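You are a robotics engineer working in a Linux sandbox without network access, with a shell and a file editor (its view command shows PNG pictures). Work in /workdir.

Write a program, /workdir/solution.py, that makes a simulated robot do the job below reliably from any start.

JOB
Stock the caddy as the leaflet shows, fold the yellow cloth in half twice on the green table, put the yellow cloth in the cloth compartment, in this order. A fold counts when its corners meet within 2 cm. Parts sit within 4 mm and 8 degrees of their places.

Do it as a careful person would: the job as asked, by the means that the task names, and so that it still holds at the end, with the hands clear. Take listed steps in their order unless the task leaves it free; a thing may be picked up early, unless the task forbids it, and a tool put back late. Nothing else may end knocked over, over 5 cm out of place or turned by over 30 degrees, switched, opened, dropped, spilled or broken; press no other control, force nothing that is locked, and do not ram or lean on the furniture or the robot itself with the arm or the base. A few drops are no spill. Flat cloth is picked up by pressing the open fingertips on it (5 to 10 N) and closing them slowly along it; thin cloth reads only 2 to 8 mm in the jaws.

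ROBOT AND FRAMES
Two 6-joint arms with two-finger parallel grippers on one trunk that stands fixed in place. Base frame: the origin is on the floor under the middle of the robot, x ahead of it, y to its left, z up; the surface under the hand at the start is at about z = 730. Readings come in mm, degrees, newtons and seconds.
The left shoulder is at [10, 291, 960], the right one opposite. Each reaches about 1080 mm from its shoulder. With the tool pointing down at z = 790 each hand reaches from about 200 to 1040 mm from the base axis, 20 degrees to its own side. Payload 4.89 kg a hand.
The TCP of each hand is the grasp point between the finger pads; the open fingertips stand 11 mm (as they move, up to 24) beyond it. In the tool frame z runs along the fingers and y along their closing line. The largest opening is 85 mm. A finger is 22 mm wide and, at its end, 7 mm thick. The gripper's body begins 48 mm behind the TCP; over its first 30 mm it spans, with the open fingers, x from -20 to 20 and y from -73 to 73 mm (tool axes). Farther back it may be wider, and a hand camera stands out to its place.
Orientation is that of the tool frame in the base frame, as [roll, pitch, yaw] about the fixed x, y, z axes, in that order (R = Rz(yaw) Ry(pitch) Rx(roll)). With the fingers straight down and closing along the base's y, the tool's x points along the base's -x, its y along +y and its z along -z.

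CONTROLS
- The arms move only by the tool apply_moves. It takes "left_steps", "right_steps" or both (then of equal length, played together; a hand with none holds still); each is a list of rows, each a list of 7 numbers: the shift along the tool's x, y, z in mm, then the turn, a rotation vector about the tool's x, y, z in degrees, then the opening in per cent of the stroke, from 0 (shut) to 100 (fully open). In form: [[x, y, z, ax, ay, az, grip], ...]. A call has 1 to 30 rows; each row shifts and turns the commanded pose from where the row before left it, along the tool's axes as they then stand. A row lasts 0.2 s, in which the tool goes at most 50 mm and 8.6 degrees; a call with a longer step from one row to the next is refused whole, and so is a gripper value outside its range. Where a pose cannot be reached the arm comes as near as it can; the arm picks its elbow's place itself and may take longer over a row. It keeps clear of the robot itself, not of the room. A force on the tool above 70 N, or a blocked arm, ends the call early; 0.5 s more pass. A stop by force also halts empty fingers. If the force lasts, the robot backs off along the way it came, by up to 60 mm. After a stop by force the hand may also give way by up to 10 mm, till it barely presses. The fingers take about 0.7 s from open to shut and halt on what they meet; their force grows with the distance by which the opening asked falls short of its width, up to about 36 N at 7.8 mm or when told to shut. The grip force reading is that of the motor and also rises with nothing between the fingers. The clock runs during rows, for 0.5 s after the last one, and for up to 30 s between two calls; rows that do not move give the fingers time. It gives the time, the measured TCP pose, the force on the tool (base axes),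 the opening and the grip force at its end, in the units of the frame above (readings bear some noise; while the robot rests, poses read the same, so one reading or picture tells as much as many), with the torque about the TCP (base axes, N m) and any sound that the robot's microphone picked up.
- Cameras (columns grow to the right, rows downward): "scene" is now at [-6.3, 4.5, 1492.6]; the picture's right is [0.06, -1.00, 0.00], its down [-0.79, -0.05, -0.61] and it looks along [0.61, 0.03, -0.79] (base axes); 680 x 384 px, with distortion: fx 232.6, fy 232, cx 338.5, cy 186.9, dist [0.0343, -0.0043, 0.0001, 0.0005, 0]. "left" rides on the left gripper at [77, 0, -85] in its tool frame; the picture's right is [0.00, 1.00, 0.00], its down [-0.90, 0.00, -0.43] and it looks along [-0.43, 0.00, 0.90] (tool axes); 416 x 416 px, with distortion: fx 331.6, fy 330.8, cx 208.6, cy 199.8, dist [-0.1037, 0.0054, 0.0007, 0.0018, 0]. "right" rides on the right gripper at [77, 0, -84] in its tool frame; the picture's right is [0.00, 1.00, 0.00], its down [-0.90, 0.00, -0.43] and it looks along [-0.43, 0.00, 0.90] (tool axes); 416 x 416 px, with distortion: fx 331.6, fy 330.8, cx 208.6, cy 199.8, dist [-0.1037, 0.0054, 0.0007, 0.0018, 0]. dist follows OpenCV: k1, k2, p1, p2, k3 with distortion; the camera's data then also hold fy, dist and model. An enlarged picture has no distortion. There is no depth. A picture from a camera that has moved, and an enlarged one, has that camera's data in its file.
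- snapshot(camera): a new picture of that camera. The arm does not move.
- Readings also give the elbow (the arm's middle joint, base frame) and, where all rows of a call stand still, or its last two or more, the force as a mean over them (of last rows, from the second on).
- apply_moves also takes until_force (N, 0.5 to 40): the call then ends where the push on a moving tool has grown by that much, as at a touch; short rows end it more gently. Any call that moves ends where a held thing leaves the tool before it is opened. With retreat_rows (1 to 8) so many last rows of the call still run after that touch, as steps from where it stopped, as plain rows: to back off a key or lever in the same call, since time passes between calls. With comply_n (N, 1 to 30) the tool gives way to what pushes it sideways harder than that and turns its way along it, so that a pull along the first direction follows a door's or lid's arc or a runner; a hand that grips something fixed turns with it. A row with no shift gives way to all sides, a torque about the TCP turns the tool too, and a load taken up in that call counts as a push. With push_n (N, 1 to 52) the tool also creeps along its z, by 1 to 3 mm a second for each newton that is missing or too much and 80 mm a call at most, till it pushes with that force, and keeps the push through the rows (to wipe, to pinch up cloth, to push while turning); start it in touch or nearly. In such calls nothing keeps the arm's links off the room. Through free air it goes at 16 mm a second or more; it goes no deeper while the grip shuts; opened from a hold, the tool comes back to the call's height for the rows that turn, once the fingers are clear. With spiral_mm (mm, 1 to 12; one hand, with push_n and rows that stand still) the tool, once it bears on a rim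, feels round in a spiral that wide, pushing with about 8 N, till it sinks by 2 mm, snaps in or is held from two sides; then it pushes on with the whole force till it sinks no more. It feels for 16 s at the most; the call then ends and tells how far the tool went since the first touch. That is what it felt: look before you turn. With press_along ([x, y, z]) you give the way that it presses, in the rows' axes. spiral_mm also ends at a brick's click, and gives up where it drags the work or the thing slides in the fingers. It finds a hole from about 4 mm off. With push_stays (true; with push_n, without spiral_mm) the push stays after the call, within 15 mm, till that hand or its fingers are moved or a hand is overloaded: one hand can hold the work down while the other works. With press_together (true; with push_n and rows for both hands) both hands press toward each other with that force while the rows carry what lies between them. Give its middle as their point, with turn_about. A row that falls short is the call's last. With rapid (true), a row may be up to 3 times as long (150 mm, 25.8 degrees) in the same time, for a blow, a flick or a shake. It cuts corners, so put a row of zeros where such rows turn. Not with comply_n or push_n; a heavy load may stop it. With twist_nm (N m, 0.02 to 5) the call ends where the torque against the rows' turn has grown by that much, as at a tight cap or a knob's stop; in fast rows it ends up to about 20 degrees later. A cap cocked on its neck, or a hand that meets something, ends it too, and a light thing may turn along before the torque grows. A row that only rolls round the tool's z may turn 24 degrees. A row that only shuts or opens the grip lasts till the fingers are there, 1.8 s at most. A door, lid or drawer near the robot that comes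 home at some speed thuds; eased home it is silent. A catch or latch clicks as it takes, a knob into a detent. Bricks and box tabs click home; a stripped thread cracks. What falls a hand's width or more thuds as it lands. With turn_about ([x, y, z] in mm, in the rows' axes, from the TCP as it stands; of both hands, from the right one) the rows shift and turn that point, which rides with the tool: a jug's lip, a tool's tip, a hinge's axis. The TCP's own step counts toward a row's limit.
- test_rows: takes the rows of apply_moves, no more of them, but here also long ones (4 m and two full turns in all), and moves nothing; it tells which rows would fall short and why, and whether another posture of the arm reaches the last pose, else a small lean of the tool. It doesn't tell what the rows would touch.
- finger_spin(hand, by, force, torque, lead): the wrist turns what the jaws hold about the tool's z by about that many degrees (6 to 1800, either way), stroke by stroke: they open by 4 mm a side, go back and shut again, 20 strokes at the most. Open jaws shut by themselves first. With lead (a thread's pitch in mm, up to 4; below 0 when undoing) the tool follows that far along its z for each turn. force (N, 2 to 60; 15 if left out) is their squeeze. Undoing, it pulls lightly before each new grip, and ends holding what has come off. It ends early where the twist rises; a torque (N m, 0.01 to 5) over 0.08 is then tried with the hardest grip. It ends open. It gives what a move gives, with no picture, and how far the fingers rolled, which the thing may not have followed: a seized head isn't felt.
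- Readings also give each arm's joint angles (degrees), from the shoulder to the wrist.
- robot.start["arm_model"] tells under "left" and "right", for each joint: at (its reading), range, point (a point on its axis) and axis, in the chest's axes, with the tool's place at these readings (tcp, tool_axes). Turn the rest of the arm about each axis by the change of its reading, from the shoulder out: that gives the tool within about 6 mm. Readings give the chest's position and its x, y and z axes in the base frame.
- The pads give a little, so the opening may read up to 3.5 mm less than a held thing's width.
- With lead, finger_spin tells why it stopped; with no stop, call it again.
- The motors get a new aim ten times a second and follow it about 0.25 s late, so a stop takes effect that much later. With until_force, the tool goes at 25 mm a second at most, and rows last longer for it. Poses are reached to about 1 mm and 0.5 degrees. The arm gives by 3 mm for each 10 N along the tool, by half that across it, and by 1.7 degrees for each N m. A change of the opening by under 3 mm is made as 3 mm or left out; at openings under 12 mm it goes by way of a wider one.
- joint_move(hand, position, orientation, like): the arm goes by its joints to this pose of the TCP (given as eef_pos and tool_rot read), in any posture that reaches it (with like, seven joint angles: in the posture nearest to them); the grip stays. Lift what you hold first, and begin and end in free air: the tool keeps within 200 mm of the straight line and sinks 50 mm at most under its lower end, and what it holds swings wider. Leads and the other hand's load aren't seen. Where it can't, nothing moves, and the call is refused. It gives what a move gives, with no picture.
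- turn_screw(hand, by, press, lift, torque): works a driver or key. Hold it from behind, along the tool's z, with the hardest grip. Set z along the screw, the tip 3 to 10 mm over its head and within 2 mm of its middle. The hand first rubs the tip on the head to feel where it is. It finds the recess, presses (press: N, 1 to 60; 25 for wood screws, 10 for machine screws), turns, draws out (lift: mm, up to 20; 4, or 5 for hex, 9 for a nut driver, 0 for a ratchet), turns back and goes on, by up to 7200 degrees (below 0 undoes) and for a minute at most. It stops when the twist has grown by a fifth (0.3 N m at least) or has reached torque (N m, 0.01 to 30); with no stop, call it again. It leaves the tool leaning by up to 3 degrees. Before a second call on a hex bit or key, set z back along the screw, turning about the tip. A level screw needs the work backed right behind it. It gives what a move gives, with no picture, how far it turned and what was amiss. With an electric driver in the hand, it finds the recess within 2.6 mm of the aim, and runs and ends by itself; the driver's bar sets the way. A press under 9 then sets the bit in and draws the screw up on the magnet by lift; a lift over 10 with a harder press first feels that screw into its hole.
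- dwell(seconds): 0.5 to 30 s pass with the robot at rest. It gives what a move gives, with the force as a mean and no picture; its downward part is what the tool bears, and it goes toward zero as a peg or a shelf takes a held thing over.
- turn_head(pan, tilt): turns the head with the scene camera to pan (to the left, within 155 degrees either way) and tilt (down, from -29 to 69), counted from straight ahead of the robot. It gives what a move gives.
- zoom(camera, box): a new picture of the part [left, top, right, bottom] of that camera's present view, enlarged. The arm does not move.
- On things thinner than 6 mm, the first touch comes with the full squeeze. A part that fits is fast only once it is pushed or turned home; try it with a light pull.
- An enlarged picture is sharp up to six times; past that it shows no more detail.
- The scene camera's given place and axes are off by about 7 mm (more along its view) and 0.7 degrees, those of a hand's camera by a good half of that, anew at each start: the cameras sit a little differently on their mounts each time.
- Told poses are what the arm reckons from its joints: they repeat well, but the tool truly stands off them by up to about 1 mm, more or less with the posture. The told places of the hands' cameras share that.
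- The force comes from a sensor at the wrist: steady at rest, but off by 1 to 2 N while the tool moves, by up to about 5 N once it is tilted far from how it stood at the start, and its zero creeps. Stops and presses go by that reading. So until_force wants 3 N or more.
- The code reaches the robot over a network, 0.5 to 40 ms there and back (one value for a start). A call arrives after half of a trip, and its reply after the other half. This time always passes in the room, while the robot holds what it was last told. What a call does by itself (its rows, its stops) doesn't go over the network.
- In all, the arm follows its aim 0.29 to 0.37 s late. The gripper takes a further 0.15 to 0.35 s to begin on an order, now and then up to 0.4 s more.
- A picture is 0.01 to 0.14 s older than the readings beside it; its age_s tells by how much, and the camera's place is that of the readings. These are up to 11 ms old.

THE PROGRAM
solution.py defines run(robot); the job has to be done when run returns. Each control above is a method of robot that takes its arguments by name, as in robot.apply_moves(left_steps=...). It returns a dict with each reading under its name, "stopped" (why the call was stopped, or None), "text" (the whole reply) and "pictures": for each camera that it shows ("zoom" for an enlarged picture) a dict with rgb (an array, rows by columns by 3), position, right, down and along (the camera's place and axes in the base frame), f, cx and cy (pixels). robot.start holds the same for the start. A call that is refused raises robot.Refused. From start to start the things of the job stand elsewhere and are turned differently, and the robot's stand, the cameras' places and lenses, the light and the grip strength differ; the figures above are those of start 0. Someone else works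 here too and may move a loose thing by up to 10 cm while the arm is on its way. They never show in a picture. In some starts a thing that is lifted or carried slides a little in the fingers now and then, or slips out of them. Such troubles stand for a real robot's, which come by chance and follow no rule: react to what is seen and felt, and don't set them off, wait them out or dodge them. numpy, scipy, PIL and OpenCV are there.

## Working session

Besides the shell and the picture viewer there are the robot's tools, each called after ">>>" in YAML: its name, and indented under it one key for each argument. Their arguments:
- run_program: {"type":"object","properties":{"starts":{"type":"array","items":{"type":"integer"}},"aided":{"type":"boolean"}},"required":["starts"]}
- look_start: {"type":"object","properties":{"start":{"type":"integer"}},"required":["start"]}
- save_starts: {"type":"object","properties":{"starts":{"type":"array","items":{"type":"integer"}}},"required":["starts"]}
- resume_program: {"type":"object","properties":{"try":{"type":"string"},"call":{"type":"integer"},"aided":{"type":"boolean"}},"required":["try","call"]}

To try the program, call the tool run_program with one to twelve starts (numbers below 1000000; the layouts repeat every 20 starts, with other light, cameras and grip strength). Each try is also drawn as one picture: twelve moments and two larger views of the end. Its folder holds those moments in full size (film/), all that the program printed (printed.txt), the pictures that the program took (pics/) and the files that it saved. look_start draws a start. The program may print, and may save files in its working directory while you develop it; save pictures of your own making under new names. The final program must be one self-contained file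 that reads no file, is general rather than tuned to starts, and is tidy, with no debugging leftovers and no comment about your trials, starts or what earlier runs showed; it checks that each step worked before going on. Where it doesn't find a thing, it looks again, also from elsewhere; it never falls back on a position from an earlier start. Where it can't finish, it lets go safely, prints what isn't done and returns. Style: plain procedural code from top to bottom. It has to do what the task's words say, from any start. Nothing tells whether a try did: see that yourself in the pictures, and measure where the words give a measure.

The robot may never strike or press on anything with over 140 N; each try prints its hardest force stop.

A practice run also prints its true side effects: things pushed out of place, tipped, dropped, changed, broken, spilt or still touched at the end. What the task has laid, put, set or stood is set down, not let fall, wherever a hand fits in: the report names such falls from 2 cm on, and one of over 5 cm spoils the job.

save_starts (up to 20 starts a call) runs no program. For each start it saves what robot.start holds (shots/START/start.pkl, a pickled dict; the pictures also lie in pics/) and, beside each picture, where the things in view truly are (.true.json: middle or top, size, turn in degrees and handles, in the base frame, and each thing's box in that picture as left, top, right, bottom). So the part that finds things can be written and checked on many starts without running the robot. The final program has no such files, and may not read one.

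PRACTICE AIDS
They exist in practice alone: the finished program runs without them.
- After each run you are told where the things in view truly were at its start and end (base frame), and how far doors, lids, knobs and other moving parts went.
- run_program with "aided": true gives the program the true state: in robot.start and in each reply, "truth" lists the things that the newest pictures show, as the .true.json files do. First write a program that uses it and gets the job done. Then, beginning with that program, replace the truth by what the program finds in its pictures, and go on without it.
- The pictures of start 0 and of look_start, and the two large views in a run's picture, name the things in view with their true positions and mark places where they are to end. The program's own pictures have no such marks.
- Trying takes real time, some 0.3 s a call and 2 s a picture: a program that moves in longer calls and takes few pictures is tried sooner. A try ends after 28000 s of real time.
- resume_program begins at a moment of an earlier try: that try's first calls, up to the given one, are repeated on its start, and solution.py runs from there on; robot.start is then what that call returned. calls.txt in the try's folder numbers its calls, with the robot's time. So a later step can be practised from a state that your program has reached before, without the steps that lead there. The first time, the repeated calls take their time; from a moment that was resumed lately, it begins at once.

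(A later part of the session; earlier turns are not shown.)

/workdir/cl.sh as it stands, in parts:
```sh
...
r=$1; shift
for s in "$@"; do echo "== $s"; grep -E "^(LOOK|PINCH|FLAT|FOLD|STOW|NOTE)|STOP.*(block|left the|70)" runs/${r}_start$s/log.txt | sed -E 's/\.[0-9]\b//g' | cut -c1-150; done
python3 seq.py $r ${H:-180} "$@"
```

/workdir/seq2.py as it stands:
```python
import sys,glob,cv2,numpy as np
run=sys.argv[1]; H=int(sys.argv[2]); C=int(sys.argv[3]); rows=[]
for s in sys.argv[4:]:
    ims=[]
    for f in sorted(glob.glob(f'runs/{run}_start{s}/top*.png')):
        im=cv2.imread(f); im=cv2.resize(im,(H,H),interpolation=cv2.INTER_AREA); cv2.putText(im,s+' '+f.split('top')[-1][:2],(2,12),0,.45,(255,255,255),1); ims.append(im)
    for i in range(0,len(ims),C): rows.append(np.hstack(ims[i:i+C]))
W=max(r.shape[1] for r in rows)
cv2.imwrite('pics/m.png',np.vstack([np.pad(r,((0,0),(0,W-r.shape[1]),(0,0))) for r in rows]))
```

>>> run_program:
  starts: [0,1,2,3,4,7,10,11,12,13,16,17]
  aided: true

```text
start 0: the program ran to its end; ended at 436 s after 174 calls; force stops 1, the hardest at 70 N; side effects: none; picture: runs/028_start0/film.png
truly, at the start (base frame, mm): contact spray can middle [747.0, -401.0, 778.0], turned 171.0 degrees; screen cleaner middle [442.0, -277.0, 775.0], turned 162.0 degrees; dusting brush middle [653.0, -380.0, 768.0], turned -91.0 degrees; solder dispenser middle [745.0, -260.0, 761.0], turned 87.0 degrees; heat paste middle [655.0, -486.0, 749.0], turned -60.0 degrees; orange tape roll middle [615.0, -293.0, 739.0], turned 176.0 degrees; fuse pack middle [599.0, -402.0, 745.0], turned 14.0 degrees; yellow cloth middle [707.0, 153.0, 746.0], its own corners [[601.0, 190.0, 735.0], [647.0, 145.0, 733.0], [738.0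, 56.0, 731.0], [735.0, 212.0, 755.0]], 32% lying open; green table top [748.0, 28.0, 730.0], turned -90.0 degrees; cloth compartment top [669.0, -140.0, 736.0], turned -90.0 degrees; grey caddy middle [603.0, -140.0, 744.0], turned -90.0 degrees; folded blue t-shirt middle [638.0, -752.0, 759.0], turned -89.0 degrees
truly, at the end (base frame, mm): contact spray can middle [747.0, -401.0, 778.0], turned 171.0 degrees; screen cleaner middle [442.0, -277.0, 775.0], turned 162.0 degrees; dusting brush middle [653.0, -380.0, 768.0], turned -91.0 degrees; solder dispenser middle [745.0, -260.0, 761.0], turned 87.0 degrees; heat paste middle [655.0, -486.0, 749.0], turned -60.0 degrees; orange tape roll middle [615.0, -293.0, 739.0], turned 176.0 degrees; fuse pack middle [599.0, -402.0, 745.0], turned 14.0 degrees; yellow cloth middle [559.0, 169.0, 737.0], its own corners [[475.0, 284.0, 731.0], [467.0, 69.0, 742.0], [684.0, 33.0, 735.0], [622.0, 299.0, 730.0]], 65% lying open; green table top [748.0, 28.0, 730.0], turned -90.0 degrees; cloth compartment top [669.0, -140.0, 736.0], turned -90.0 degrees; grey caddy middle [603.0, -140.0, 744.0], turned -90.0 degrees; red drive module middle [458.0, 670.0, 741.0], turned -90.0 degrees; green drive module middle [503.0, 670.0, 741.0], turned -90.0 degrees; blue drive module middle [548.0, 670.0, 741.0], turned -90.0 degrees

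start 1: the program ran to its end; ended at 452 s after 172 calls; force stops 0; side effects: none; picture: runs/028_start1/film.png
truly, at the start (base frame, mm): contact spray can middle [537.0, -349.0, 778.0], turned 21.0 degrees; screen cleaner middle [703.0, -366.0, 775.0], turned -22.0 degrees; dusting brush middle [649.0, -239.0, 768.0], turned 165.0 degrees; solder dispenser middle [774.0, -432.0, 761.0], turned 26.0 degrees; heat paste middle [706.0, -239.0, 749.0], turned 78.0 degrees; orange tape roll middle [632.0, -403.0, 739.0], turned -75.0 degrees; fuse pack middle [786.0, -234.0, 745.0], turned -59.0 degrees; yellow cloth middle [697.0, 168.0, 752.0], its own corners [[603.0, 175.0, 740.0], [665.0, 158.0, 730.0], [784.0, 118.0, 731.0], [667.0, 207.0, 732.0]], 20% lying open; green table top [798.0, 77.0, 730.0], turned -90.0 degrees; cloth compartment top [719.0, -90.0, 736.0], turned -90.0 degrees; grey caddy middle [653.0, -90.0, 744.0], turned -90.0 degrees
truly, at the end (base frame, mm): contact spray can middle [537.0, -349.0, 778.0], turned 21.0 degrees; screen cleaner middle [703.0, -366.0, 775.0], turned -22.0 degrees; dusting brush middle [649.0, -239.0, 768.0], turned 165.0 degrees; solder dispenser middle [774.0, -432.0, 761.0], turned 26.0 degrees; heat paste middle [706.0, -239.0, 749.0], turned 78.0 degrees; orange tape roll middle [632.0, -403.0, 739.0], turned -75.0 degrees; fuse pack middle [786.0, -234.0, 745.0], turned -59.0 degrees; yellow cloth middle [616.0, 219.0, 736.0], its own corners [[481.0, 125.0, 743.0], [730.0, 119.0, 737.0], [747.0, 286.0, 735.0], [499.0, 330.0, 731.0]], 66% lying open; green table top [798.0, 77.0, 730.0], turned -90.0 degrees; cloth compartment top [719.0, -90.0, 736.0], turned -90.0 degrees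; grey caddy middle [653.0, -90.0, 744.0], turned -90.0 degrees; green drive module middle [553.0, 720.0, 741.0], turned -90.0 degrees; blue drive module middle [598.0, 720.0, 741.0], turned -90.0 degrees

start 2: the program ran to its end; ended at 493 s after 187 calls; force stops 0; side effects: none; picture: runs/028_start2/film.png
truly, at the start (base frame, mm): contact spray can middle [638.0, -415.0, 778.0], turned 61.0 degrees; screen cleaner middle [759.0, -301.0, 775.0], turned -152.0 degrees; dusting brush middle [483.0, -220.0, 768.0], turned 94.0 degrees; solder dispenser middle [503.0, -321.0, 761.0], turned 51.0 degrees; heat paste middle [651.0, -254.0, 749.0], turned -109.0 degrees; orange tape roll middle [572.0, -276.0, 739.0], turned -106.0 degrees; fuse pack middle [518.0, -370.0, 745.0], turned 99.0 degrees; yellow cloth middle [614.0, 165.0, 753.0], its own corners [[528.0, 190.0, 737.0], [576.0, 127.0, 731.0], [685.0, 92.0, 731.0], [590.0, 226.0, 731.0]], 20% lying open; green table top [748.0, 77.0, 730.0], turned -90.0 degrees; cloth compartment top [669.0, -90.0, 736.0], turned -90.0 degrees; grey caddy middle [603.0, -90.0, 744.0], turned -90.0 degrees
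truly, at the end (base frame, mm): contact spray can middle [638.0, -415.0, 778.0], turned 61.0 degrees; screen cleaner middle [759.0, -301.0, 775.0], turned -152.0 degrees; dusting brush middle [483.0, -220.0, 768.0], turned 94.0 degrees; solder dispenser middle [503.0, -321.0, 761.0], turned 51.0 degrees; heat paste middle [651.0, -254.0, 749.0], turned -109.0 degrees; orange tape roll middle [572.0, -276.0, 739.0], turned -106.0 degrees; fuse pack middle [518.0, -370.0, 745.0], turned 99.0 degrees; yellow cloth middle [659.0, -107.0, 747.0], its own corners [[680.0, -79.0, 737.0], [697.0, -26.0, 748.0], [686.0, -110.0, 737.0], [687.0, -88.0, 740.0]], 24% lying open; green table top [748.0, 77.0, 730.0], turned -90.0 degrees; cloth compartment top [669.0, -90.0, 736.0], turned -90.0 degrees; folded blue t-shirt middle [638.0, -702.0, 759.0], turned -89.0 degrees; folded blue t-shirt middle [634.0, -712.0, 739.0], turned -91.0 degrees; red drive module middle [458.0, 720.0, 741.0], turned -90.0 degrees; green drive module middle [503.0, 720.0, 741.0], turned -90.0 degrees; blue drive module middle [548.0, 720.0, 741.0], turned -90.0 degrees; grey caddy middle [603.0, -90.0, 744.0], turned -90.0 degrees

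start 3: the program ran to its end; ended at 365 s after 137 calls; force stops 0; side effects: none; picture: runs/028_start3/film.png
truly, at the start (base frame, mm): contact spray can middle [926.0, -363.0, 778.0], turned 41.0 degrees; screen cleaner middle [646.0, -278.0, 775.0], turned -167.0 degrees; dusting brush middle [552.0, -340.0, 768.0], turned 93.0 degrees; solder dispenser middle [641.0, -413.0, 761.0], turned 41.0 degrees; heat paste middle [857.0, -160.0, 749.0], turned 9.0 degrees; orange tape roll middle [805.0, -426.0, 739.0], turned 127.0 degrees; fuse pack middle [724.0, -302.0, 745.0], turned -2.0 degrees; yellow cloth middle [696.0, 179.0, 746.0], its own corners [[607.0, 249.0, 735.0], [641.0, 184.0, 731.0], [723.0, 81.0, 731.0], [770.0, 237.0, 736.0]], 29% lying open; green table top [798.0, 77.0, 730.0], turned -90.0 degrees; cloth compartment top [719.0, -90.0, 736.0], turned -90.0 degrees; grey caddy middle [653.0, -90.0, 744.0], turned -90.0 degrees
truly, at the end (base frame, mm): contact spray can middle [926.0, -363.0, 778.0], turned 41.0 degrees; screen cleaner middle [646.0, -278.0, 775.0], turned -167.0 degrees; dusting brush middle [552.0, -340.0, 768.0], turned 93.0 degrees; solder dispenser middle [641.0, -413.0, 761.0], turned 41.0 degrees; heat paste middle [857.0, -160.0, 749.0], turned 9.0 degrees; orange tape roll middle [805.0, -426.0, 739.0], turned 127.0 degrees; fuse pack middle [724.0, -302.0, 745.0], turned -2.0 degrees; yellow cloth middle [672.0, -70.0, 752.0], its own corners [[752.0, -22.0, 737.0], [559.0, 10.0, 746.0], [593.0, 19.0, 741.0], [683.0, -120.0, 740.0]], 32% lying open; green table top [798.0, 77.0, 730.0], turned -90.0 degrees; cloth compartment top [719.0, -90.0, 736.0], turned -90.0 degrees; folded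 blue t-shirt middle [688.0, -702.0, 759.0], turned -89.0 degrees; folded blue t-shirt middle [684.0, -712.0, 739.0], turned -91.0 degrees; red drive module middle [508.0, 720.0, 741.0], turned -90.0 degrees; green drive module middle [553.0, 720.0, 741.0], turned -90.0 degrees; grey caddy middle [653.0, -90.0, 744.0], turned -90.0 degrees; blue drive module middle [598.0, 720.0, 741.0], turned -90.0 degrees

start 4: the program ran to its end; ended at 443 s after 185 calls; force stops 0; side effects: none; picture: runs/028_start4/film.png
truly, at the start (base frame, mm): contact spray can middle [622.0, -284.0, 778.0], turned 38.0 degrees; screen cleaner middle [518.0, -470.0, 775.0], turned 66.0 degrees; dusting brush middle [764.0, -387.0, 768.0], turned 63.0 degrees; solder dispenser middle [619.0, -477.0, 761.0], turned -106.0 degrees; heat paste middle [634.0, -412.0, 749.0], turned -118.0 degrees; orange tape roll middle [701.0, -469.0, 739.0], turned 102.0 degrees; fuse pack middle [860.0, -151.0, 745.0], turned -73.0 degrees; yellow cloth middle [724.0, 212.0, 750.0], its own corners [[631.0, 226.0, 732.0], [696.0, 205.0, 731.0], [835.0, 177.0, 731.0], [705.0, 236.0, 737.0]], 22% lying open; green table top [798.0, 28.0, 730.0], turned -90.0 degrees; cloth compartment top [719.0, -140.0, 736.0], turned -90.0 degrees; grey caddy middle [653.0, -140.0, 744.0], turned -90.0 degrees
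truly, at the end (base frame, mm): contact spray can middle [622.0, -284.0, 778.0], turned 38.0 degrees; screen cleaner middle [518.0, -470.0, 775.0], turned 66.0 degrees; dusting brush middle [764.0, -387.0, 768.0], turned 63.0 degrees; solder dispenser middle [619.0, -477.0, 761.0], turned -106.0 degrees; heat paste middle [634.0, -412.0, 749.0], turned -118.0 degrees; orange tape roll middle [701.0, -469.0, 739.0], turned 102.0 degrees; fuse pack middle [860.0, -151.0, 745.0], turned -73.0 degrees; yellow cloth middle [637.0, 203.0, 732.0], its own corners [[765.0, 349.0, 732.0], [546.0, 322.0, 731.0], [507.0, 58.0, 737.0], [774.0, 76.0, 731.0]], 95% lying open; green table top [798.0, 28.0, 730.0], turned -90.0 degrees; cloth compartment top [719.0, -140.0, 736.0], turned -90.0 degrees; grey caddy middle [653.0, -140.0, 744.0], turned -90.0 degrees

start 7: the program ran to its end; ended at 417 s after 158 calls; force stops 0; side effects: none; picture: runs/028_start7/film.png
truly, at the start (base frame, mm): contact spray can middle [567.0, -401.0, 778.0], turned -62.0 degrees; screen cleaner middle [529.0, -324.0, 775.0], turned 109.0 degrees; dusting brush middle [681.0, -279.0, 768.0], turned 154.0 degrees; solder dispenser middle [510.0, -444.0, 761.0], turned 134.0 degrees; heat paste middle [743.0, -307.0, 749.0], turned 160.0 degrees; orange tape roll middle [792.0, -434.0, 739.0], turned -178.0 degrees; fuse pack middle [460.0, -281.0, 745.0], turned -52.0 degrees; yellow cloth middle [634.0, 149.0, 748.0], its own corners [[541.0, 184.0, 736.0], [581.0, 135.0, 731.0], [693.0, 65.0, 731.0], [655.0, 209.0, 741.0]], 24% lying open; green table top [748.0, 27.0, 730.0], turned -90.0 degrees; cloth compartment top [669.0, -140.0, 736.0], turned -90.0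 degrees; grey caddy middle [603.0, -140.0, 744.0], turned -90.0 degrees
truly, at the end (base frame, mm): contact spray can middle [567.0, -401.0, 778.0], turned -62.0 degrees; screen cleaner middle [529.0, -324.0, 775.0], turned 109.0 degrees; dusting brush middle [681.0, -279.0, 768.0], turned 154.0 degrees; solder dispenser middle [510.0, -444.0, 761.0], turned 134.0 degrees; heat paste middle [743.0, -307.0, 749.0], turned 160.0 degrees; orange tape roll middle [792.0, -434.0, 739.0], turned -178.0 degrees; fuse pack middle [460.0, -281.0, 745.0], turned -52.0 degrees; yellow cloth middle [668.0, -141.0, 751.0], its own corners [[656.0, -158.0, 739.0], [650.0, -161.0, 738.0], [704.0, -66.0, 737.0], [728.0, -104.0, 739.0]], 22% lying open; green table top [748.0, 27.0, 730.0], turned -90.0 degrees; cloth compartment top [679.0, -140.0, 736.0], turned -90.0 degrees; red drive module middle [458.0, 670.0, 741.0], turned -90.0 degrees; folded blue t-shirt middle [638.0, -752.0, 759.0], turned -89.0 degrees; green drive module middle [503.0, 670.0, 741.0], turned -90.0 degrees; blue drive module middle [548.0, 670.0, 741.0], turned -90.0 degrees; folded blue t-shirt middle [634.0, -762.0, 739.0], turned -91.0 degrees; grey caddy middle [613.0, -141.0, 744.0], turned -90.0 degrees

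start 10: the program ran to its end; ended at 440 s after 181 calls; force stops 0; side effects: none; picture: runs/028_start10/film.png
truly, at the start (base frame, mm): contact spray can middle [786.0, -472.0, 778.0], turned -60.0 degrees; screen cleaner middle [770.0, -344.0, 775.0], turned 120.0 degrees; dusting brush middle [710.0, -466.0, 768.0], turned 180.0 degrees; solder dispenser middle [518.0, -387.0, 761.0], turned -164.0 degrees; heat paste middle [531.0, -327.0, 749.0], turned -59.0 degrees; orange tape roll middle [857.0, -352.0, 739.0], turned 88.0 degrees; fuse pack middle [607.0, -343.0, 745.0], turned 97.0 degrees; yellow cloth middle [721.0, 160.0, 748.0], its own corners [[626.0, 194.0, 736.0], [677.0, 154.0, 731.0], [779.0, 78.0, 731.0], [730.0, 251.0, 731.0]], 22% lying open; green table top [848.0, -23.0, 730.0], turned -90.0 degrees; cloth compartment top [769.0, -190.0, 736.0], turned -90.0 degrees; grey caddy middle [703.0, -190.0, 744.0], turned -90.0 degrees; folded blue t-shirt middle [738.0, -802.0, 759.0], turned -89.0 degrees; folded blue t-shirt middle [734.0, -812.0, 739.0], turned -91.0 degrees
truly, at the end (base frame, mm): contact spray can middle [786.0, -472.0, 778.0], turned -60.0 degrees; screen cleaner middle [770.0, -344.0, 775.0], turned 120.0 degrees; dusting brush middle [710.0, -466.0, 768.0], turned 180.0 degrees; solder dispenser middle [518.0, -387.0, 761.0], turned -164.0 degrees; heat paste middle [531.0, -327.0, 749.0], turned -59.0 degrees; orange tape roll middle [857.0, -352.0, 739.0], turned 88.0 degrees; fuse pack middle [607.0, -343.0, 745.0], turned 97.0 degrees; yellow cloth middle [741.0, 170.0, 731.0], its own corners [[870.0, 25.0, 736.0], [876.0, 292.0, 731.0], [613.0, 313.0, 731.0], [597.0, 44.0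, 731.0]], 98% lying open; green table top [848.0, -23.0, 730.0], turned -90.0 degrees; cloth compartment top [769.0, -190.0, 736.0], turned -90.0 degrees; grey caddy middle [703.0, -190.0, 744.0], turned -90.0 degrees

start 11: the program ran to its end; ended at 464 s after 197 calls; force stops 0; side effects: none; picture: runs/028_start11/film.png
truly, at the start (base frame, mm): contact spray can middle [720.0, -187.0, 778.0], turned 178.0 degrees; screen cleaner middle [635.0, -388.0, 775.0], turned -154.0 degrees; dusting brush middle [791.0, -225.0, 768.0], turned 110.0 degrees; solder dispenser middle [547.0, -234.0, 761.0], turned 74.0 degrees; heat paste middle [492.0, -269.0, 749.0], turned -49.0 degrees; orange tape roll middle [490.0, -379.0, 739.0], turned 105.0 degrees; fuse pack middle [658.0, -212.0, 745.0], turned -158.0 degrees; yellow cloth middle [625.0, 322.0, 746.0], its own corners [[528.0, 359.0, 733.0], [579.0, 323.0, 731.0], [692.0, 241.0, 731.0], [642.0, 381.0, 734.0]], 24% lying open; green table top [698.0, 127.0, 730.0], turned -90.0 degrees; cloth compartment top [619.0, -40.0, 736.0], turned -90.0 degrees; grey caddy middle [553.0, -40.0, 744.0], turned -90.0 degrees; leaflet middle [843.0, 78.0, 863.0], turned -91.0 degrees
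truly, at the end (base frame, mm): contact spray can middle [720.0, -187.0, 778.0], turned 178.0 degrees; screen cleaner middle [635.0, -388.0, 775.0], turned -154.0 degrees; dusting brush middle [791.0, -225.0, 768.0], turned 110.0 degrees; solder dispenser middle [547.0, -234.0, 761.0], turned 74.0 degrees; heat paste middle [492.0, -269.0, 749.0], turned -49.0 degrees; orange tape roll middle [490.0, -379.0, 739.0], turned 105.0 degrees; fuse pack middle [658.0, -212.0, 745.0], turned -158.0 degrees; yellow cloth middle [576.0, 279.0, 736.0], its own corners [[446.0, 145.0, 739.0], [678.0, 152.0, 731.0], [682.0, 420.0, 733.0], [453.0, 403.0, 731.0]], 80% lying open; green table top [698.0, 127.0, 730.0], turned -90.0 degrees; cloth compartment top [619.0, -40.0, 736.0], turned -90.0 degrees; leaflet middle [843.0, 78.0, 863.0], turned -91.0 degrees; grey caddy middle [553.0, -40.0, 744.0], turned -90.0 degrees

start 12: the program ran to its end; ended at 457 s after 180 calls; force stops 0; side effects: none; picture: runs/028_start12/film.png
truly, at the start (base frame, mm): contact spray can middle [753.0, -329.0, 778.0], turned -71.0 degrees; screen cleaner middle [829.0, -299.0, 775.0], turned -107.0 degrees; dusting brush middle [605.0, -415.0, 768.0], turned 2.0 degrees; solder dispenser middle [648.0, -373.0, 761.0], turned -12.0 degrees; heat paste middle [603.0, -357.0, 749.0], turned -176.0 degrees; orange tape roll middle [692.0, -441.0, 739.0], turned 177.0 degrees; fuse pack middle [524.0, -304.0, 745.0], turned 152.0 degrees; yellow cloth middle [686.0, 162.0, 749.0], its own corners [[591.0, 151.0, 736.0], [641.0, 138.0, 731.0], [781.0, 122.0, 731.0], [643.0, 231.0, 731.0]], 24% lying open; green table top [798.0, 27.0, 730.0], turned -90.0 degrees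; cloth compartment top [719.0, -140.0, 736.0], turned -90.0 degrees; grey caddy middle [653.0, -140.0, 744.0], turned -90.0 degrees
truly, at the end (base frame, mm): contact spray can middle [753.0, -329.0, 778.0], turned -71.0 degrees; screen cleaner middle [829.0, -299.0, 775.0], turned -107.0 degrees; dusting brush middle [605.0, -415.0, 768.0], turned 2.0 degrees; solder dispenser middle [648.0, -373.0, 761.0], turned -12.0 degrees; heat paste middle [603.0, -357.0, 749.0], turned -176.0 degrees; orange tape roll middle [692.0, -441.0, 739.0], turned 177.0 degrees; fuse pack middle [524.0, -304.0, 745.0], turned 152.0 degrees; yellow cloth middle [655.0, -110.0, 753.0], its own corners [[759.0, -59.0, 738.0], [578.0, -7.0, 731.0], [620.0, 2.0, 731.0], [689.0, -182.0, 736.0]], 36% lying open; green table top [798.0, 27.0, 730.0], turned -90.0 degrees; cloth compartment top [719.0, -140.0, 736.0], turned -90.0 degrees; red drive module middle [508.0, 670.0, 741.0], turned -90.0 degrees; folded blue t-shirt middle [688.0, -752.0, 759.0], turned -89.0 degrees; green drive module middle [553.0, 670.0, 741.0], turned -90.0 degrees; folded blue t-shirt middle [684.0, -762.0, 739.0], turned -91.0 degrees; blue drive module middle [598.0, 670.0, 741.0], turned -90.0 degrees; grey caddy middle [653.0, -140.0, 744.0], turned -90.0 degrees

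start 13: the program ran to its end; ended at 440 s after 170 calls; force stops 0; side effects: none; picture: runs/028_start13/film.png
truly, at the start (base frame, mm): contact spray can middle [788.0, -204.0, 778.0], turned -46.0 degrees; screen cleaner middle [734.0, -298.0, 775.0], turned 81.0 degrees; dusting brush middle [797.0, -120.0, 768.0], turned -13.0 degrees; solder dispenser middle [937.0, -167.0, 761.0], turned -3.0 degrees; heat paste middle [873.0, -221.0, 749.0], turned -175.0 degrees; orange tape roll middle [875.0, -129.0, 739.0], turned 7.0 degrees; fuse pack middle [593.0, -260.0, 745.0], turned -180.0 degrees; yellow cloth middle [821.0, 394.0, 751.0], its own corners [[732.0, 382.0, 735.0], [785.0, 374.0, 730.0], [914.0, 369.0, 731.0], [783.0, 452.0, 731.0]], 20% lying open; green table top [898.0, 177.0, 730.0], turned -90.0 degrees; cloth compartment top [819.0, 10.0, 736.0], turned -90.0 degrees; grey caddy middle [753.0, 10.0, 744.0], turned -90.0 degrees; folded blue t-shirt middle [788.0, -602.0, 759.0], turned -89.0 degrees; folded blue t-shirt middle [784.0, -612.0, 739.0], turned -91.0 degrees
truly, at the end (base frame, mm): contact spray can middle [788.0, -204.0, 778.0], turned -46.0 degrees; screen cleaner middle [734.0, -298.0, 775.0], turned 81.0 degrees; dusting brush middle [797.0, -120.0, 768.0], turned -13.0 degrees; solder dispenser middle [937.0, -167.0, 761.0], turned -3.0 degrees; heat paste middle [873.0, -221.0, 749.0], turned -175.0 degrees; orange tape roll middle [875.0, -129.0, 739.0], turned 7.0 degrees; fuse pack middle [593.0, -260.0, 745.0], turned -180.0 degrees; yellow cloth middle [703.0, 399.0, 732.0], its own corners [[829.0, 531.0, 741.0], [567.0, 529.0, 731.0], [571.0, 256.0, 731.0], [836.0, 270.0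, 739.0]], 96% lying open; green table top [898.0, 177.0, 730.0], turned -90.0 degrees; cloth compartment top [819.0, 10.0, 736.0], turned -90.0 degrees; grey caddy middle [753.0, 10.0, 744.0], turned -90.0 degrees

start 16: the program ran to its end; ended at 438 s after 175 calls; force stops 0; side effects: none; picture: runs/028_start16/film.png
truly, at the start (base frame, mm): contact spray can middle [569.0, -203.0, 778.0], turned -150.0 degrees; screen cleaner middle [559.0, -261.0, 775.0], turned -2.0 degrees; dusting brush middle [873.0, -204.0, 768.0], turned 80.0 degrees; solder dispenser middle [504.0, -191.0, 761.0], turned 170.0 degrees; heat paste middle [803.0, -336.0, 749.0], turned -118.0 degrees; orange tape roll middle [643.0, -309.0, 739.0], turned 94.0 degrees; fuse pack middle [788.0, -257.0, 745.0], turned 124.0 degrees; yellow cloth middle [742.0, 244.0, 747.0], its own corners [[661.0, 299.0, 731.0], [683.0, 232.0, 731.0], [812.0, 161.0, 731.0], [759.0, 279.0, 742.0]], 24% lying open; green table top [798.0, 127.0, 730.0], turned -90.0 degrees; cloth compartment top [719.0, -40.0, 736.0], turned -90.0 degrees; grey caddy middle [653.0, -40.0, 744.0], turned -90.0 degrees
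truly, at the end (base frame, mm): contact spray can middle [569.0, -203.0, 778.0], turned -150.0 degrees; screen cleaner middle [559.0, -261.0, 775.0], turned -2.0 degrees; dusting brush middle [873.0, -204.0, 768.0], turned 80.0 degrees; solder dispenser middle [504.0, -191.0, 761.0], turned 170.0 degrees; heat paste middle [803.0, -336.0, 749.0], turned -118.0 degrees; orange tape roll middle [643.0, -309.0, 739.0], turned 94.0 degrees; fuse pack middle [788.0, -257.0, 745.0], turned 124.0 degrees; yellow cloth middle [629.0, 243.0, 731.0], its own corners [[760.0, 388.0, 734.0], [497.0, 363.0, 753.0], [501.0, 102.0, 731.0], [772.0, 114.0, 732.0]], 99% lying open; green table top [798.0, 127.0, 730.0], turned -90.0 degrees; cloth compartment top [719.0, -40.0, 736.0], turned -90.0 degrees; grey caddy middle [653.0, -40.0, 744.0], turned -90.0 degrees; leaflet middle [1020.0, -8.0, 863.0], turned -87.0 degrees

start 17: the program ran to its end; ended at 442 s after 175 calls; force stops 0; side effects: none; picture: runs/028_start17/film.png
truly, at the start (base frame, mm): contact spray can middle [803.0, -142.0, 778.0], turned 37.0 degrees; screen cleaner middle [788.0, -304.0, 775.0], turned 10.0 degrees; dusting brush middle [809.0, -204.0, 768.0], turned 106.0 degrees; solder dispenser middle [971.0, -89.0, 761.0], turned -59.0 degrees; heat paste middle [929.0, -225.0, 749.0], turned -16.0 degrees; orange tape roll middle [712.0, -179.0, 739.0], turned -96.0 degrees; fuse pack middle [627.0, -226.0, 745.0], turned 150.0 degrees; yellow cloth middle [784.0, 297.0, 750.0], its own corners [[689.0, 281.0, 739.0], [750.0, 279.0, 731.0], [889.0, 261.0, 731.0], [728.0, 325.0, 731.0]], 21% lying open; green table top [898.0, 177.0, 730.0], turned -90.0 degrees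; cloth compartment top [819.0, 10.0, 736.0], turned -90.0 degrees; grey caddy middle [753.0, 10.0, 744.0], turned -90.0 degrees
truly, at the end (base frame, mm): contact spray can middle [803.0, -142.0, 778.0], turned 37.0 degrees; screen cleaner middle [788.0, -304.0, 775.0], turned 10.0 degrees; dusting brush middle [809.0, -204.0, 768.0], turned 106.0 degrees; solder dispenser middle [971.0, -89.0, 761.0], turned -59.0 degrees; heat paste middle [929.0, -225.0, 749.0], turned -16.0 degrees; orange tape roll middle [712.0, -179.0, 739.0], turned -96.0 degrees; fuse pack middle [627.0, -226.0, 745.0], turned 150.0 degrees; yellow cloth middle [729.0, 310.0, 740.0], its own corners [[828.0, 435.0, 740.0], [615.0, 395.0, 730.0], [700.0, 276.0, 731.0], [848.0, 211.0, 739.0]], 57% lying open; green table top [898.0, 177.0, 730.0], turned -90.0 degrees; cloth compartment top [819.0, 10.0, 736.0], turned -90.0 degrees; grey caddy middle [753.0, 10.0, 744.0], turned -90.0 degrees; leaflet middle [1127.0, -79.0, 863.0], turned -91.0 degrees
```

```bash
cd /workdir; for s in 2 3 7 12; do echo "== $s"; grep -E "^(FLAT|FOLD|STOW|NOTE)|PINCH (fold|shift)" runs/028_start$s/log.txt | sed -E 's/\.[0-9]\b//g' | cut -c1-190; done; python3 seq2.py 028 110 16 0 1 4 10 11 13
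```

```text
== 2
NOTE variant 3
FLAT 368 (267 272 276 271 393 375) [0.44 0.76 0.28 0.33]
PINCH fold True (l [663 328] 2 34) (r [646 91] 2 34)
FOLD1 400 (22 271 6 277 283 264)
PINCH fold True (l [590 279] 8 33) (r [502 200] 2 34)
FOLD2 50 430 (48 14 41 30 41 47) ((22 -12 3) (-14 20 7) (-6 17 -4) (-4 -24 -5))
PINCH shift_folded True (l [571 235] 1 34) (r [535 110] 4 10)
FOLD3 plow False 460 (64 81 16 12 17 70) ((4 -10 -3) (-5 52 8) (6 -26 -3) (-6 -16 -3))
PINCH shift_folded True (l [557 243] 1 34) (r [581 113] 5 8)
STOW plow True 488 (57 85 22 12 32 63) ((-8 -3 -4) (10 50 8) (-2 -34 -4) (0 -12 0)) [18 15 4]
== 3
NOTE variant 2
FLAT 242 (268 265 270 273 389 371) [0.92 0.44 0.84 0.40]
PINCH fold True (l [774 275] 3 6) (r [760 37] 2 4)
FOLD1 272 (268 19 274 10 284 259)
PINCH fold True (l [635 279] 2 3) (r [549 198] 3 8)
FOLD2 38 304 (10 47 4 44 48 44) ((-11 21 4) (-18 15 -1) (15 -19 -1) (13 -16 -1))
PINCH shift_folded True (l [598 240] 2 5) (r [603 109] 3 8)
FOLD3 plow False 332 (40 44 84 127 52 95) ((32 42 0) (-5 26 0) (21 -10 0) (-47 -58 1))
PINCH shift_folded True (l [642 248] 1 26) (r [640 119] 2 27)
STOW plow True 360 (196 36 166 120 164 180) ((105 6 -4) (-88 38 5) (-54 47 0) (36 -92 -1)) [-72 62 5]
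== 7
NOTE variant 1
FLAT 301 (266 271 267 267 388 369) [0.85 0.82 0.26 0.39]
PINCH fold True (l [631 296] 2 34) (r [632 61] 2 34)
FOLD1 330 (7 273 17 274 278 269)
PINCH fold True (l [586 235] 2 34) (r [501 150] 2 34)
FOLD2 50 357 (33 24 28 30 55 5) ((21 -20 2) (-3 2 -2) (-14 22 3) (-4 -4 -2))
PINCH shift_folded True (l [539 198] 1 34) (r [555 59] 2 34)
FOLD3 plow True 383 (5 127 42 95 132 90) ((-24 -52 3) (-22 -48 1) (22 71 -2) (24 29 -2))
PINCH shift_folded True (l [550 211] 2 4) (r [563 63] 2 4)
STOW plow False 413 (7 109 45 90 104 97) ((-28 -36 1) (-34 -39 0) (20 56 -1) (44 18 1)) [16 19 2]
== 12
NOTE variant 3
FLAT 334 (277 266 268 275 389 379) [0.83 0.95 1.08 0.77]
PINCH fold True (l [718 254] 2 3) (r [710 14] 2 5)
FOLD1 365 (275 2 255 34 274 255)
PINCH fold True (l [643 228] 4 6) (r [551 149] 3 28)
FOLD2 50 394 (19 8 12 25 23 16) ((-6 14 6) (-4 -2 -6) (4 -4 -6) (6 -8 5))
PINCH shift_folded True (l [601 190] 2 6) (r [591 63] 2 27)
FOLD3 plow False 424 (33 11 83 117 34 85) ((24 39 1) (2 15 0) (10 8 -1) (-35 -62 0))
PINCH shift_folded True (l [616 192] 2 4) (r [615 60] 4 4)
STOW plow True 452 (188 43 197 142 152 207) ((98 2 4) (-84 54 -3) (-42 64 -3) (28 -120 2)) [-58 78 -2]
```

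View /workdir/pics/m.png

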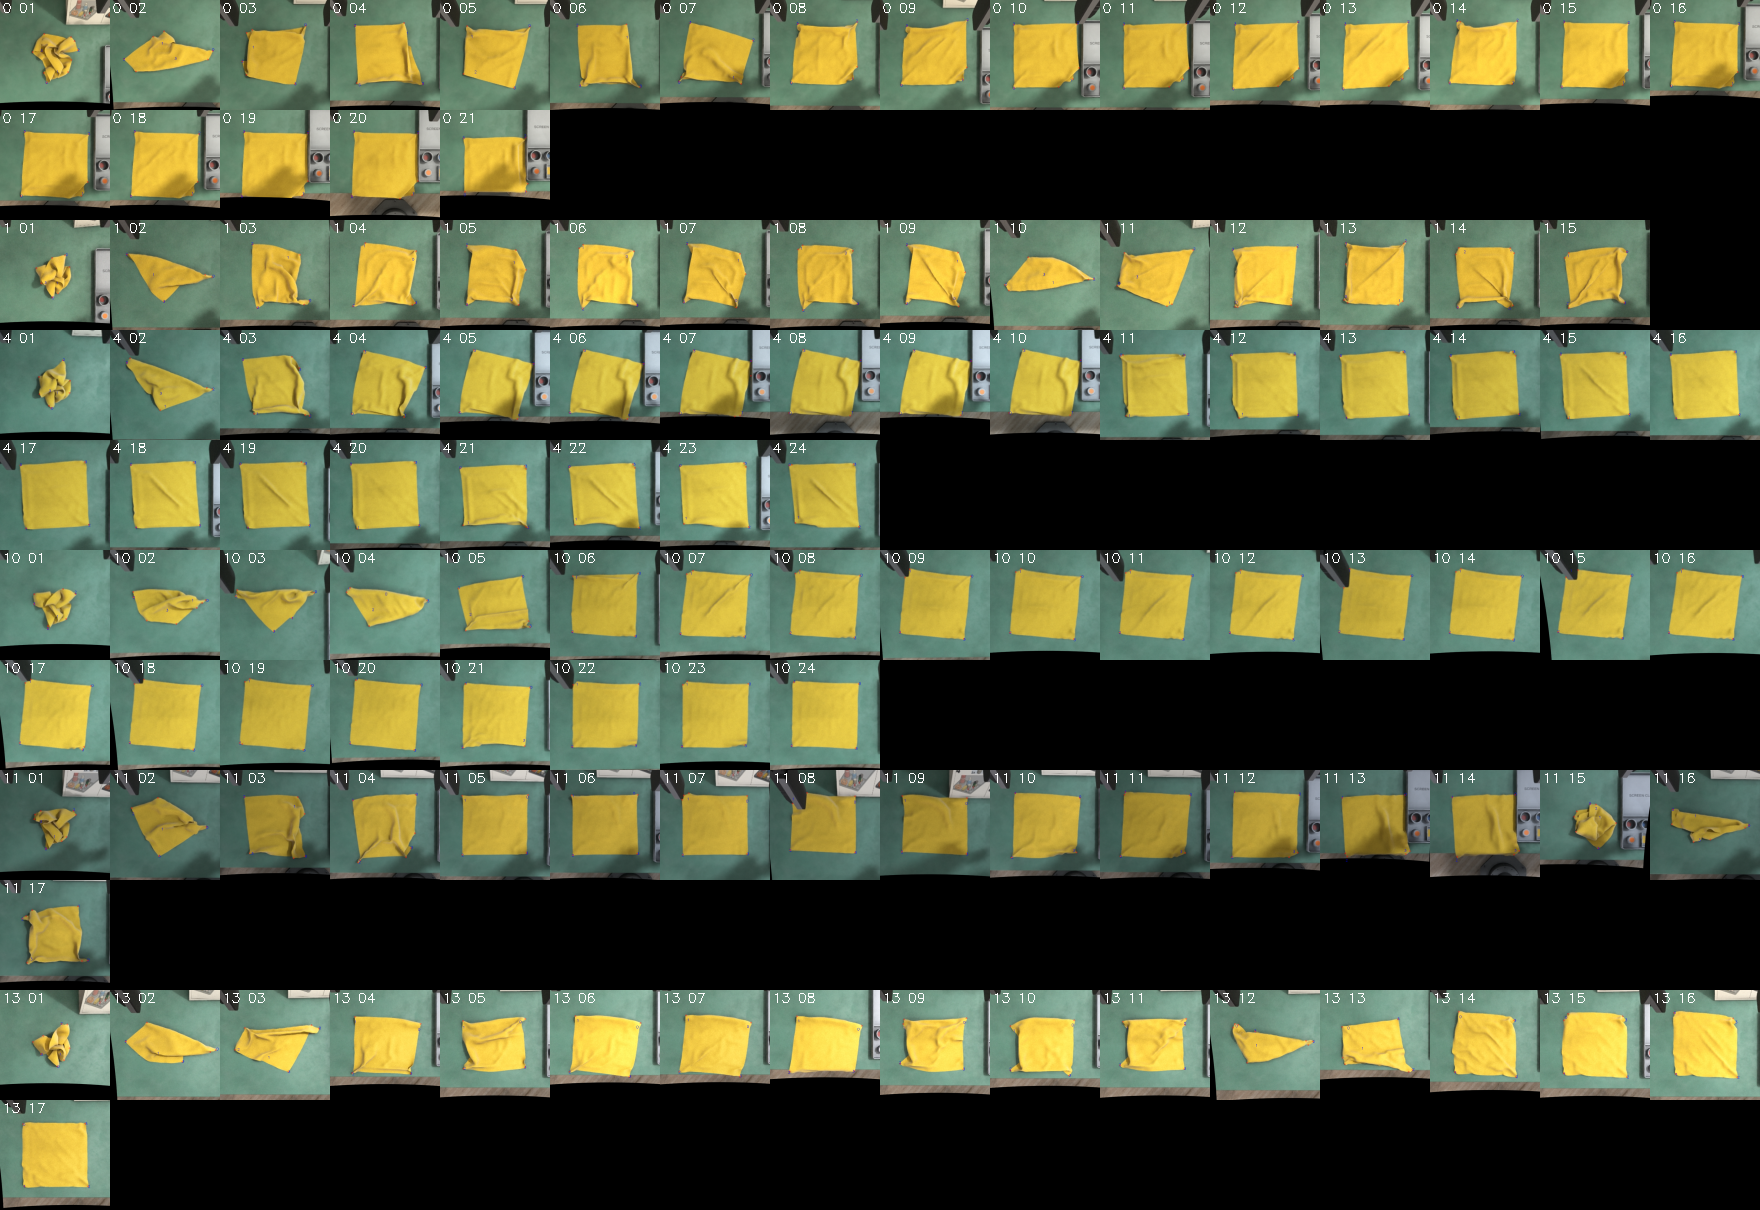

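```bash
cd /workdir && for s in 0 4 10 11 16; do echo "== $s"; grep -E "^(LOOK|NOTE)|PINCH.*False|STOP.*(block|left the|70)" runs/028_start$s/log.txt | sed -E 's/ t ([0-9]+)\.[0-9]/ \1/; s/([0-9]{3})\.[0-9]/\1/g; s/gaps \(([0-9]+ [0-9]+ [0-9]+ [0-9]+).*/true \1/; s/LOOK //; s/open //; s/sides //; s/flaws //' | cut -c1-130; done
cat > pick.py <<'E'
import sys,glob,cv2,numpy as np
run=sys.argv[1]; H=int(sys.argv[2]); C=int(sys.argv[3]); ims=[]
for a in sys.argv[4:]:
    s,ks=a.split(':')
    for k in ks.split(','):
        f=glob.glob(f'runs/{run}_start{s}/top{int(k):02d}*.png')[0]; im=cv2.imread(f)[40:420,40:420]; im=cv2.resize(im,(H,H),interpolation=cv2.INTER_AREA); cv2.putText(im,s+' '+k,(2,14),0,.55,(255,255,255),2); ims.append(im)
rows=[np.hstack(ims[i:i+C]) for i in range(0,len(ims),C)]; W=max(r.shape[1] for r in rows)
cv2.imwrite('pics/m.png',np.vstack([np.pad(r,((0,0),(0,W-r.shape[1]),(0,0))) for r in rows]))
E
python3 pick.py 028 300 6 0:8,9,10,14,15,19 4:11,12,14,16,20,24 10:6,7,8,10,16,24 11:5,6,7,8,9,12
```

```text
== 0
NOTE variant 1
1 run 48 0.32 [62.2 168 145 189] [10.0 12.4 10.2 8.2] true 64 127 158 137
2 spread 73 0.46 [29.2 371 67.3 319] [11.0 9.4 7.4 9.6] true 215 173 215 163
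3 spread 99 0.66 [248 248 177 207] [3.9 3.6 4.1 8.4] true 239 74 241 252
PINCH pinch_tips False (l [529 115] 0.00 29) (r [736 71.5] 2.1 36)
4 spread 142 0.76 [267 205 242 274] [1.6 2.7 3.3 1.33] true 221 220 250 266
5 spread 171 0.72 [264 264 200 220] [2.4 2.7 4.1 4.9] true 246 149 177 269
6 spread 197 0.72 [268 204 251 250] [4.7 2.7 3.0 2.3] true 213 214 254 255
7 spread 227 0.75 [187 272 250 261] [3.6 3.0 0.86 4.6] true 229 178 275 256
8 spread 254 0.83 [243 249 249 255] [3.7 4.8 2.3 2.2] true 257 244 250 251
9 smooth 267 0.86 [250 255 247 258] [3.0 2.7 1.9 2.1] true 255 253 256 251
10 smooth 281 0.91 [232 263 266 250] [4.5 1.6 0.58 1.9] true 242 244 269 269
11 smooth 283 0.92 [233 262 266 250] [4.5 1.7 0.62 1.9] true 242 244 269 269
12 smooth 305 0.92 [234 262 270 256] [4.4 2.9 0.68 1.03] true 246 243 265 272
13 smooth 307 0.92 [237 263 270 253] [4.0 2.9 0.65 1.10] true 246 243 265 272
14 spread 335 0.88 [263 251 260 263] [2.5 2.3 2.4 1.30] true 264 262 253 263
15 smooth 348 0.96 [260 268 272 256] [3.0 1.7 0.51 1.12] true 259 253 272 273
16 smooth 363 0.95 [259 269 270 254] [3.0 1.7 0.40 1.36] true 256 253 271 271
17 smooth 365 0.95 [259 269 270 254] [3.0 1.7 0.39 1.40] true 256 253 271 271
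#151 376 appl press:1194 (l [450 222 754] F [1.5 -0.20 0.00] w 0.00 gf 21) STOP 2 (left hand): the force on the tool passed its li
18 smooth 387 0.96 [258 269 271 255] [3.1 1.48 0.34 1.38] true 258 254 272 272
19 smooth 400 0.96 [263 267 269 253] [2.7 1.37 0.54 0.90] true 257 256 269 273
20 smooth 402 0.96 [260 268 270 252] [3.2 1.15 0.45 0.93] true 257 256 269 273
21 smooth 416 0.78 [226 259 225 257] [2.5 3.4 2.3 2.6] true 256 235 259 244
NOTE dev cap
== 4
NOTE variant 0
1 run 45 0.22 [123 124 137 113] [14.6 11.4 11.1 10.1] true 68 142 143 75
2 spread 69 0.46 [74.2 368 33.1 322] [12.0 10.3 8.7 9.8] true 244 216 222 193
PINCH pinch_tips False (l [595 244] 0.70 0) (r [658 56.6] 2.1 41)
3 spread 104 0.71 [257 206 232 232] [5.2 6.1 3.5 2.9] true 235 223 200 243
4 spread 129 0.81 [226 264 269 221] [4.2 2.1 0.90 2.6] true 222 219 262 264
5 smooth 144 0.87 [240 257 268 244] [3.1 1.9 1.47 1.7] true 246 225 252 267
6 smooth 146 0.87 [240 257 270 243] [3.2 1.9 1.40 1.9] true 246 225 252 267
7 smooth 160 0.87 [233 245 271 255] [3.4 3.4 1.9 1.40] true 259 222 241 268
8 smooth 162 0.88 [235 245 271 256] [3.3 2.8 1.6 1.26] true 259 222 241 268
9 smooth 164 0.87 [231 245 271 256] [3.4 3.0 1.9 1.42] true 259 222 241 268
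10 smooth 166 0.88 [235 245 272 256] [3.2 2.9 1.5 1.35] true 259 222 241 268
PINCH pinch_tips False (l [459 233] 1.8 41) (r [689 182] 0.00 33)
11 spread 208 0.91 [246 271 253 258] [1.36 1.08 1.13 1.6] true 257 247 249 262
12 smooth 224 0.95 [255 266 264 245] [1.5 2.4 1.11 1.7] true 253 233 261 264
13 smooth 237 0.97 [264 265 259 260] [0.60 1.9 1.14 2.4] true 263 262 266 267
14 smooth 256 0.97 [263 263 263 258] [0.69 1.9 1.22 2.1] true 261 254 264 265
15 smooth 275 0.97 [259 265 269 255] [1.04 2.3 0.92 2.1] true 269 253 261 268
16 smooth 288 0.99 [264 269 266 263] [0.59 2.0 0.81 2.0] true 270 267 266 272
17 smooth 302 0.99 [262 270 265 263] [0.80 2.2 0.81 2.1] true 270 267 267 272
18 smooth 315 0.98 [265 264 263 266] [0.71 2.4 1.23 2.0] true 268 269 267 268
19 smooth 334 0.97 [259 270 268 256] [1.26 2.3 0.63 2.6] true 271 259 263 274
20 smooth 352 0.99 [264 268 270 258] [0.79 2.2 0.42 2.1] true 269 255 266 273
PINCH pinch_tips False (l [531 300] 0.00 32) (r [541 73.8] 2.4 8)
21 spread 387 0.88 [257 270 239 272] [3.3 2.3 1.6 2.0] true 233 253 259 275
22 smooth 399 0.92 [267 266 244 269] [0.51 2.3 1.47 1.46] true 222 271 268 272
23 smooth 414 0.95 [268 269 242 271] [0.55 2.1 1.5 1.5] true 222 269 269 273
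24 smooth 432 0.94 [262 270 242 266] [0.68 2.1 1.34 1.8] true 224 260 264 274
NOTE dev cap
== 10
NOTE variant 1
1 run 47 0.23 [37.8 148 151 181] [11.3 16.1 9.7 9.5] true 65 127 180 119
2 spread 72 0.40 [4.1 304 94.4 280] [12.6 12.9 6.3 10.3] true 62 246 149 174
3 spread 100 0.41 [139 317 29.0 248] [9.0 6.4 8.5 10.1] true 147 254 216 241
PINCH drag_out False (l [699 128] 0.00 29)
4 spread 134 0.43 [46.0 330 173 229] [13.6 8.0 5.2 6.4] true 158 134 234 178
5 spread 160 0.71 [214 269 178 270] [4.2 2.4 3.8 4.4] true 273 123 257 210
PINCH pinch_tips False (l [718 266] 0.00 30) (r [762 36.3] 1.5 37)
6 spread 197 0.90 [263 273 235 262] [0.93 1.9 1.9 2.1] true 266 228 266 265
7 smooth 214 0.94 [259 264 254 268] [1.04 2.1 2.7 1.20] true 253 256 270 262
8 smooth 232 0.95 [261 271 251 268] [0.87 1.28 2.2 1.29] true 259 255 271 264
9 smooth 251 0.97 [264 257 268 268] [0.61 1.47 1.19 0.85] true 262 259 271 267
10 smooth 253 0.97 [264 272 257 268] [0.60 1.20 2.4 1.10] true 262 259 271 267
11 smooth 266 0.97 [268 274 255 264] [0.69 0.36 2.4 1.30] true 263 255 268 272
12 smooth 268 0.97 [267 273 255 265] [0.64 0.29 2.5 1.30] true 263 255 268 272
13 smooth 286 0.96 [267 256 270 268] [0.44 0.74 0.95 0.67] true 263 260 271 270
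14 smooth 288 0.98 [268 272 258 266] [0.63 0.36 2.5 1.17] true 263 260 271 270
15 smooth 305 0.94 [264 273 231 269] [0.60 0.36 3.2 1.8] true 258 260 271 268
16 smooth 307 0.97 [265 267 257 268] [0.75 0.55 2.8 1.07] true 258 260 271 268
17 smooth 321 0.98 [269 271 258 264] [0.76 0.32 2.5 1.26] true 263 260 265 272
18 smooth 339 0.98 [269 278 249 268] [0.48 0.19 1.24 1.32] true 266 262 271 274
19 smooth 341 0.99 [270 276 259 268] [0.62 0.37 2.1 1.02] true 266 262 271 274
20 smooth 355 1.00 [273 271 267 270] [0.48 0.36 2.1 0.71] true 272 270 274 275
PINCH pinch_tips False (l [571 304] 2.0 37) (r [547 68.5] 0.00 28)
21 spread 394 0.90 [246 271 266 260] [1.5 0.98 2.2 1.42] true 275 268 260 224
22 smooth 412 0.97 [254 275 261 266] [1.6 0.63 2.4 0.86] true 264 262 266 260
23 smooth 413 0.97 [256 276 259 265] [1.7 0.70 2.2 0.92] true 264 262 266 260
24 smooth 427 0.99 [271 272 267 268] [0.97 0.07 2.2 0.53] true 273 270 272 273
NOTE dev cap
== 11
NOTE variant 2
1 run 47 0.22 [106 165 148 106] [15.2 9.2 9.8 11.7] true 62 140 149 116
2 spread 71 0.54 [233 125 231 231] [5.7 9.1 6.3 3.3] true 188 138 209 234
PINCH pinch_tips False (l [463 332] 0.40 30) (r [558 162] 1.5 35)
3 spread 117 0.76 [249 223 237 231] [2.4 5.1 2.8 3.0] true 214 215 240 224
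4 spread 143 0.83 [263 266 260 204] [3.7 0.74 1.16 6.5] true 269 262 228 224
PINCH pinch_tips False (l [638 387] 0.00 28) (r [659 158] 0.00 27)
5 spread 200 0.89 [244 275 248 268] [1.7 1.25 1.31 1.01] true 262 230 270 235
6 smooth 213 0.90 [248 275 251 271] [1.5 1.39 1.6 0.98] true 256 249 274 254
7 smooth 231 0.90 [242 266 250 270] [1.7 1.26 2.8 0.92] true 248 236 273 221
8 smooth 250 0.81 [236 264 195 270] [1.9 1.5 6.3 3.1] true 258 216 273 212
9 smooth 252 0.85 [235 269 236 270] [2.0 1.37 1.6 1.7] true 258 216 273 212
PINCH pinch_tips False (l [538 468] 1.5 35) (r [530 232] 0.00 28)
10 spread 286 0.93 [230 270 269 271] [2.1 2.2 0.76 1.9] true 272 270 260 226
11 smooth 298 0.97 [244 271 268 270] [2.5 1.08 0.98 1.10] true 274 272 253 243
12 smooth 317 0.98 [245 271 272 271] [2.6 1.23 0.82 0.80] true 274 274 259 243
13 smooth 334 0.87 [236 262 246 262] [2.4 1.8 1.8 1.9] true 265 266 251 236
14 smooth 336 0.88 [235 263 249 261] [2.8 1.7 1.6 1.9] true 265 266 251 236
PINCH pinch_tips False (l [354 286] 0.00 26) (r [565 300] 0.00 28)
#158 360 appl slide_fingers:1211 (l [355 282 755] F [-0.20 -0.20 2.2] w 17.8 gf 0) STOP 3 (left hand): the held thing left the too
15 spread 382 0.28 [129 134 88.0 163] [9.5 11.1 12.2 12.8] true 72 42 169 192
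16 spread 406 0.31 [8.2 322 62.2 319] [10.7 11.1 8.4 8.7] true 229 98 170 216
17 spread 432 0.63 [230 238 189 251] [6.9 2.8 6.8 5.7] true 231 243 172 239
PINCH pinch_tips False (l [591 392] 1.9 34) (r [622 199] 0.00 28)
NOTE dev cap
== 16
NOTE variant 3
1 run 47 0.24 [133 140 144 90.5] [15.3 10.2 9.1 11.1] true 71 147 130 101
2 spread 73 0.39 [28.2 339 174 259] [9.1 8.9 6.4 6.2] true 181 218 206 145
3 spread 98 0.67 [198 269 204 252] [3.9 3.5 2.5 5.9] true 189 226 159 274
PINCH pinch_tips False (l [691 408] 1.9 14) (r [692 174] 0.00 34)
4 spread 142 0.89 [239 272 233 268] [2.2 1.36 3.8 4.5] true 239 243 250 261
5 smooth 160 0.95 [255 267 238 267] [1.8 1.36 2.2 4.1] true 246 242 260 269
6 smooth 180 0.96 [257 270 236 271] [1.7 1.32 2.2 3.7] true 246 245 261 270
7 smooth 199 0.96 [256 271 241 267] [1.7 1.10 1.6 3.8] true 250 241 260 273
8 smooth 212 0.96 [265 263 238 271] [1.14 1.24 1.8 3.8] true 247 247 269 266
9 smooth 230 0.97 [261 268 243 271] [1.14 0.89 1.43 3.7] true 249 247 266 271
10 smooth 245 0.98 [267 274 240 272] [0.89 0.70 1.6 3.7] true 248 246 271 275
11 smooth 264 0.96 [262 272 234 267] [1.33 0.97 1.43 4.1] true 250 243 266 275
12 smooth 266 0.96 [261 272 240 269] [1.27 1.15 1.48 3.8] true 250 243 266 275
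13 smooth 279 0.98 [264 272 241 272] [1.14 0.88 1.7 3.8] true 249 248 269 273
14 smooth 292 0.96 [267 267 239 272] [0.96 0.80 1.7 3.8] true 247 248 271 269
PINCH pinch_tips False (l [738 450] 1.6 42) (r [729 217] 0.00 30)
15 spread 337 0.95 [260 265 240 269] [1.49 1.15 2.9 4.4] true 245 249 264 267
16 smooth 354 0.97 [261 269 242 271] [1.39 0.93 1.8 3.8] true 248 247 266 272
17 smooth 373 0.98 [264 270 258 265] [1.27 0.76 1.15 3.5] true 259 257 267 272
18 smooth 386 0.96 [264 266 258 262] [1.5 0.85 1.42 3.8] true 258 257 270 268
19 smooth 405 0.96 [261 267 263 257] [1.8 1.04 0.75 3.8] true 260 255 267 269
20 smooth 427 0.98 [265 268 268 266] [1.35 0.83 0.67 1.8] true 264 264 268 272
NOTE dev cap
```

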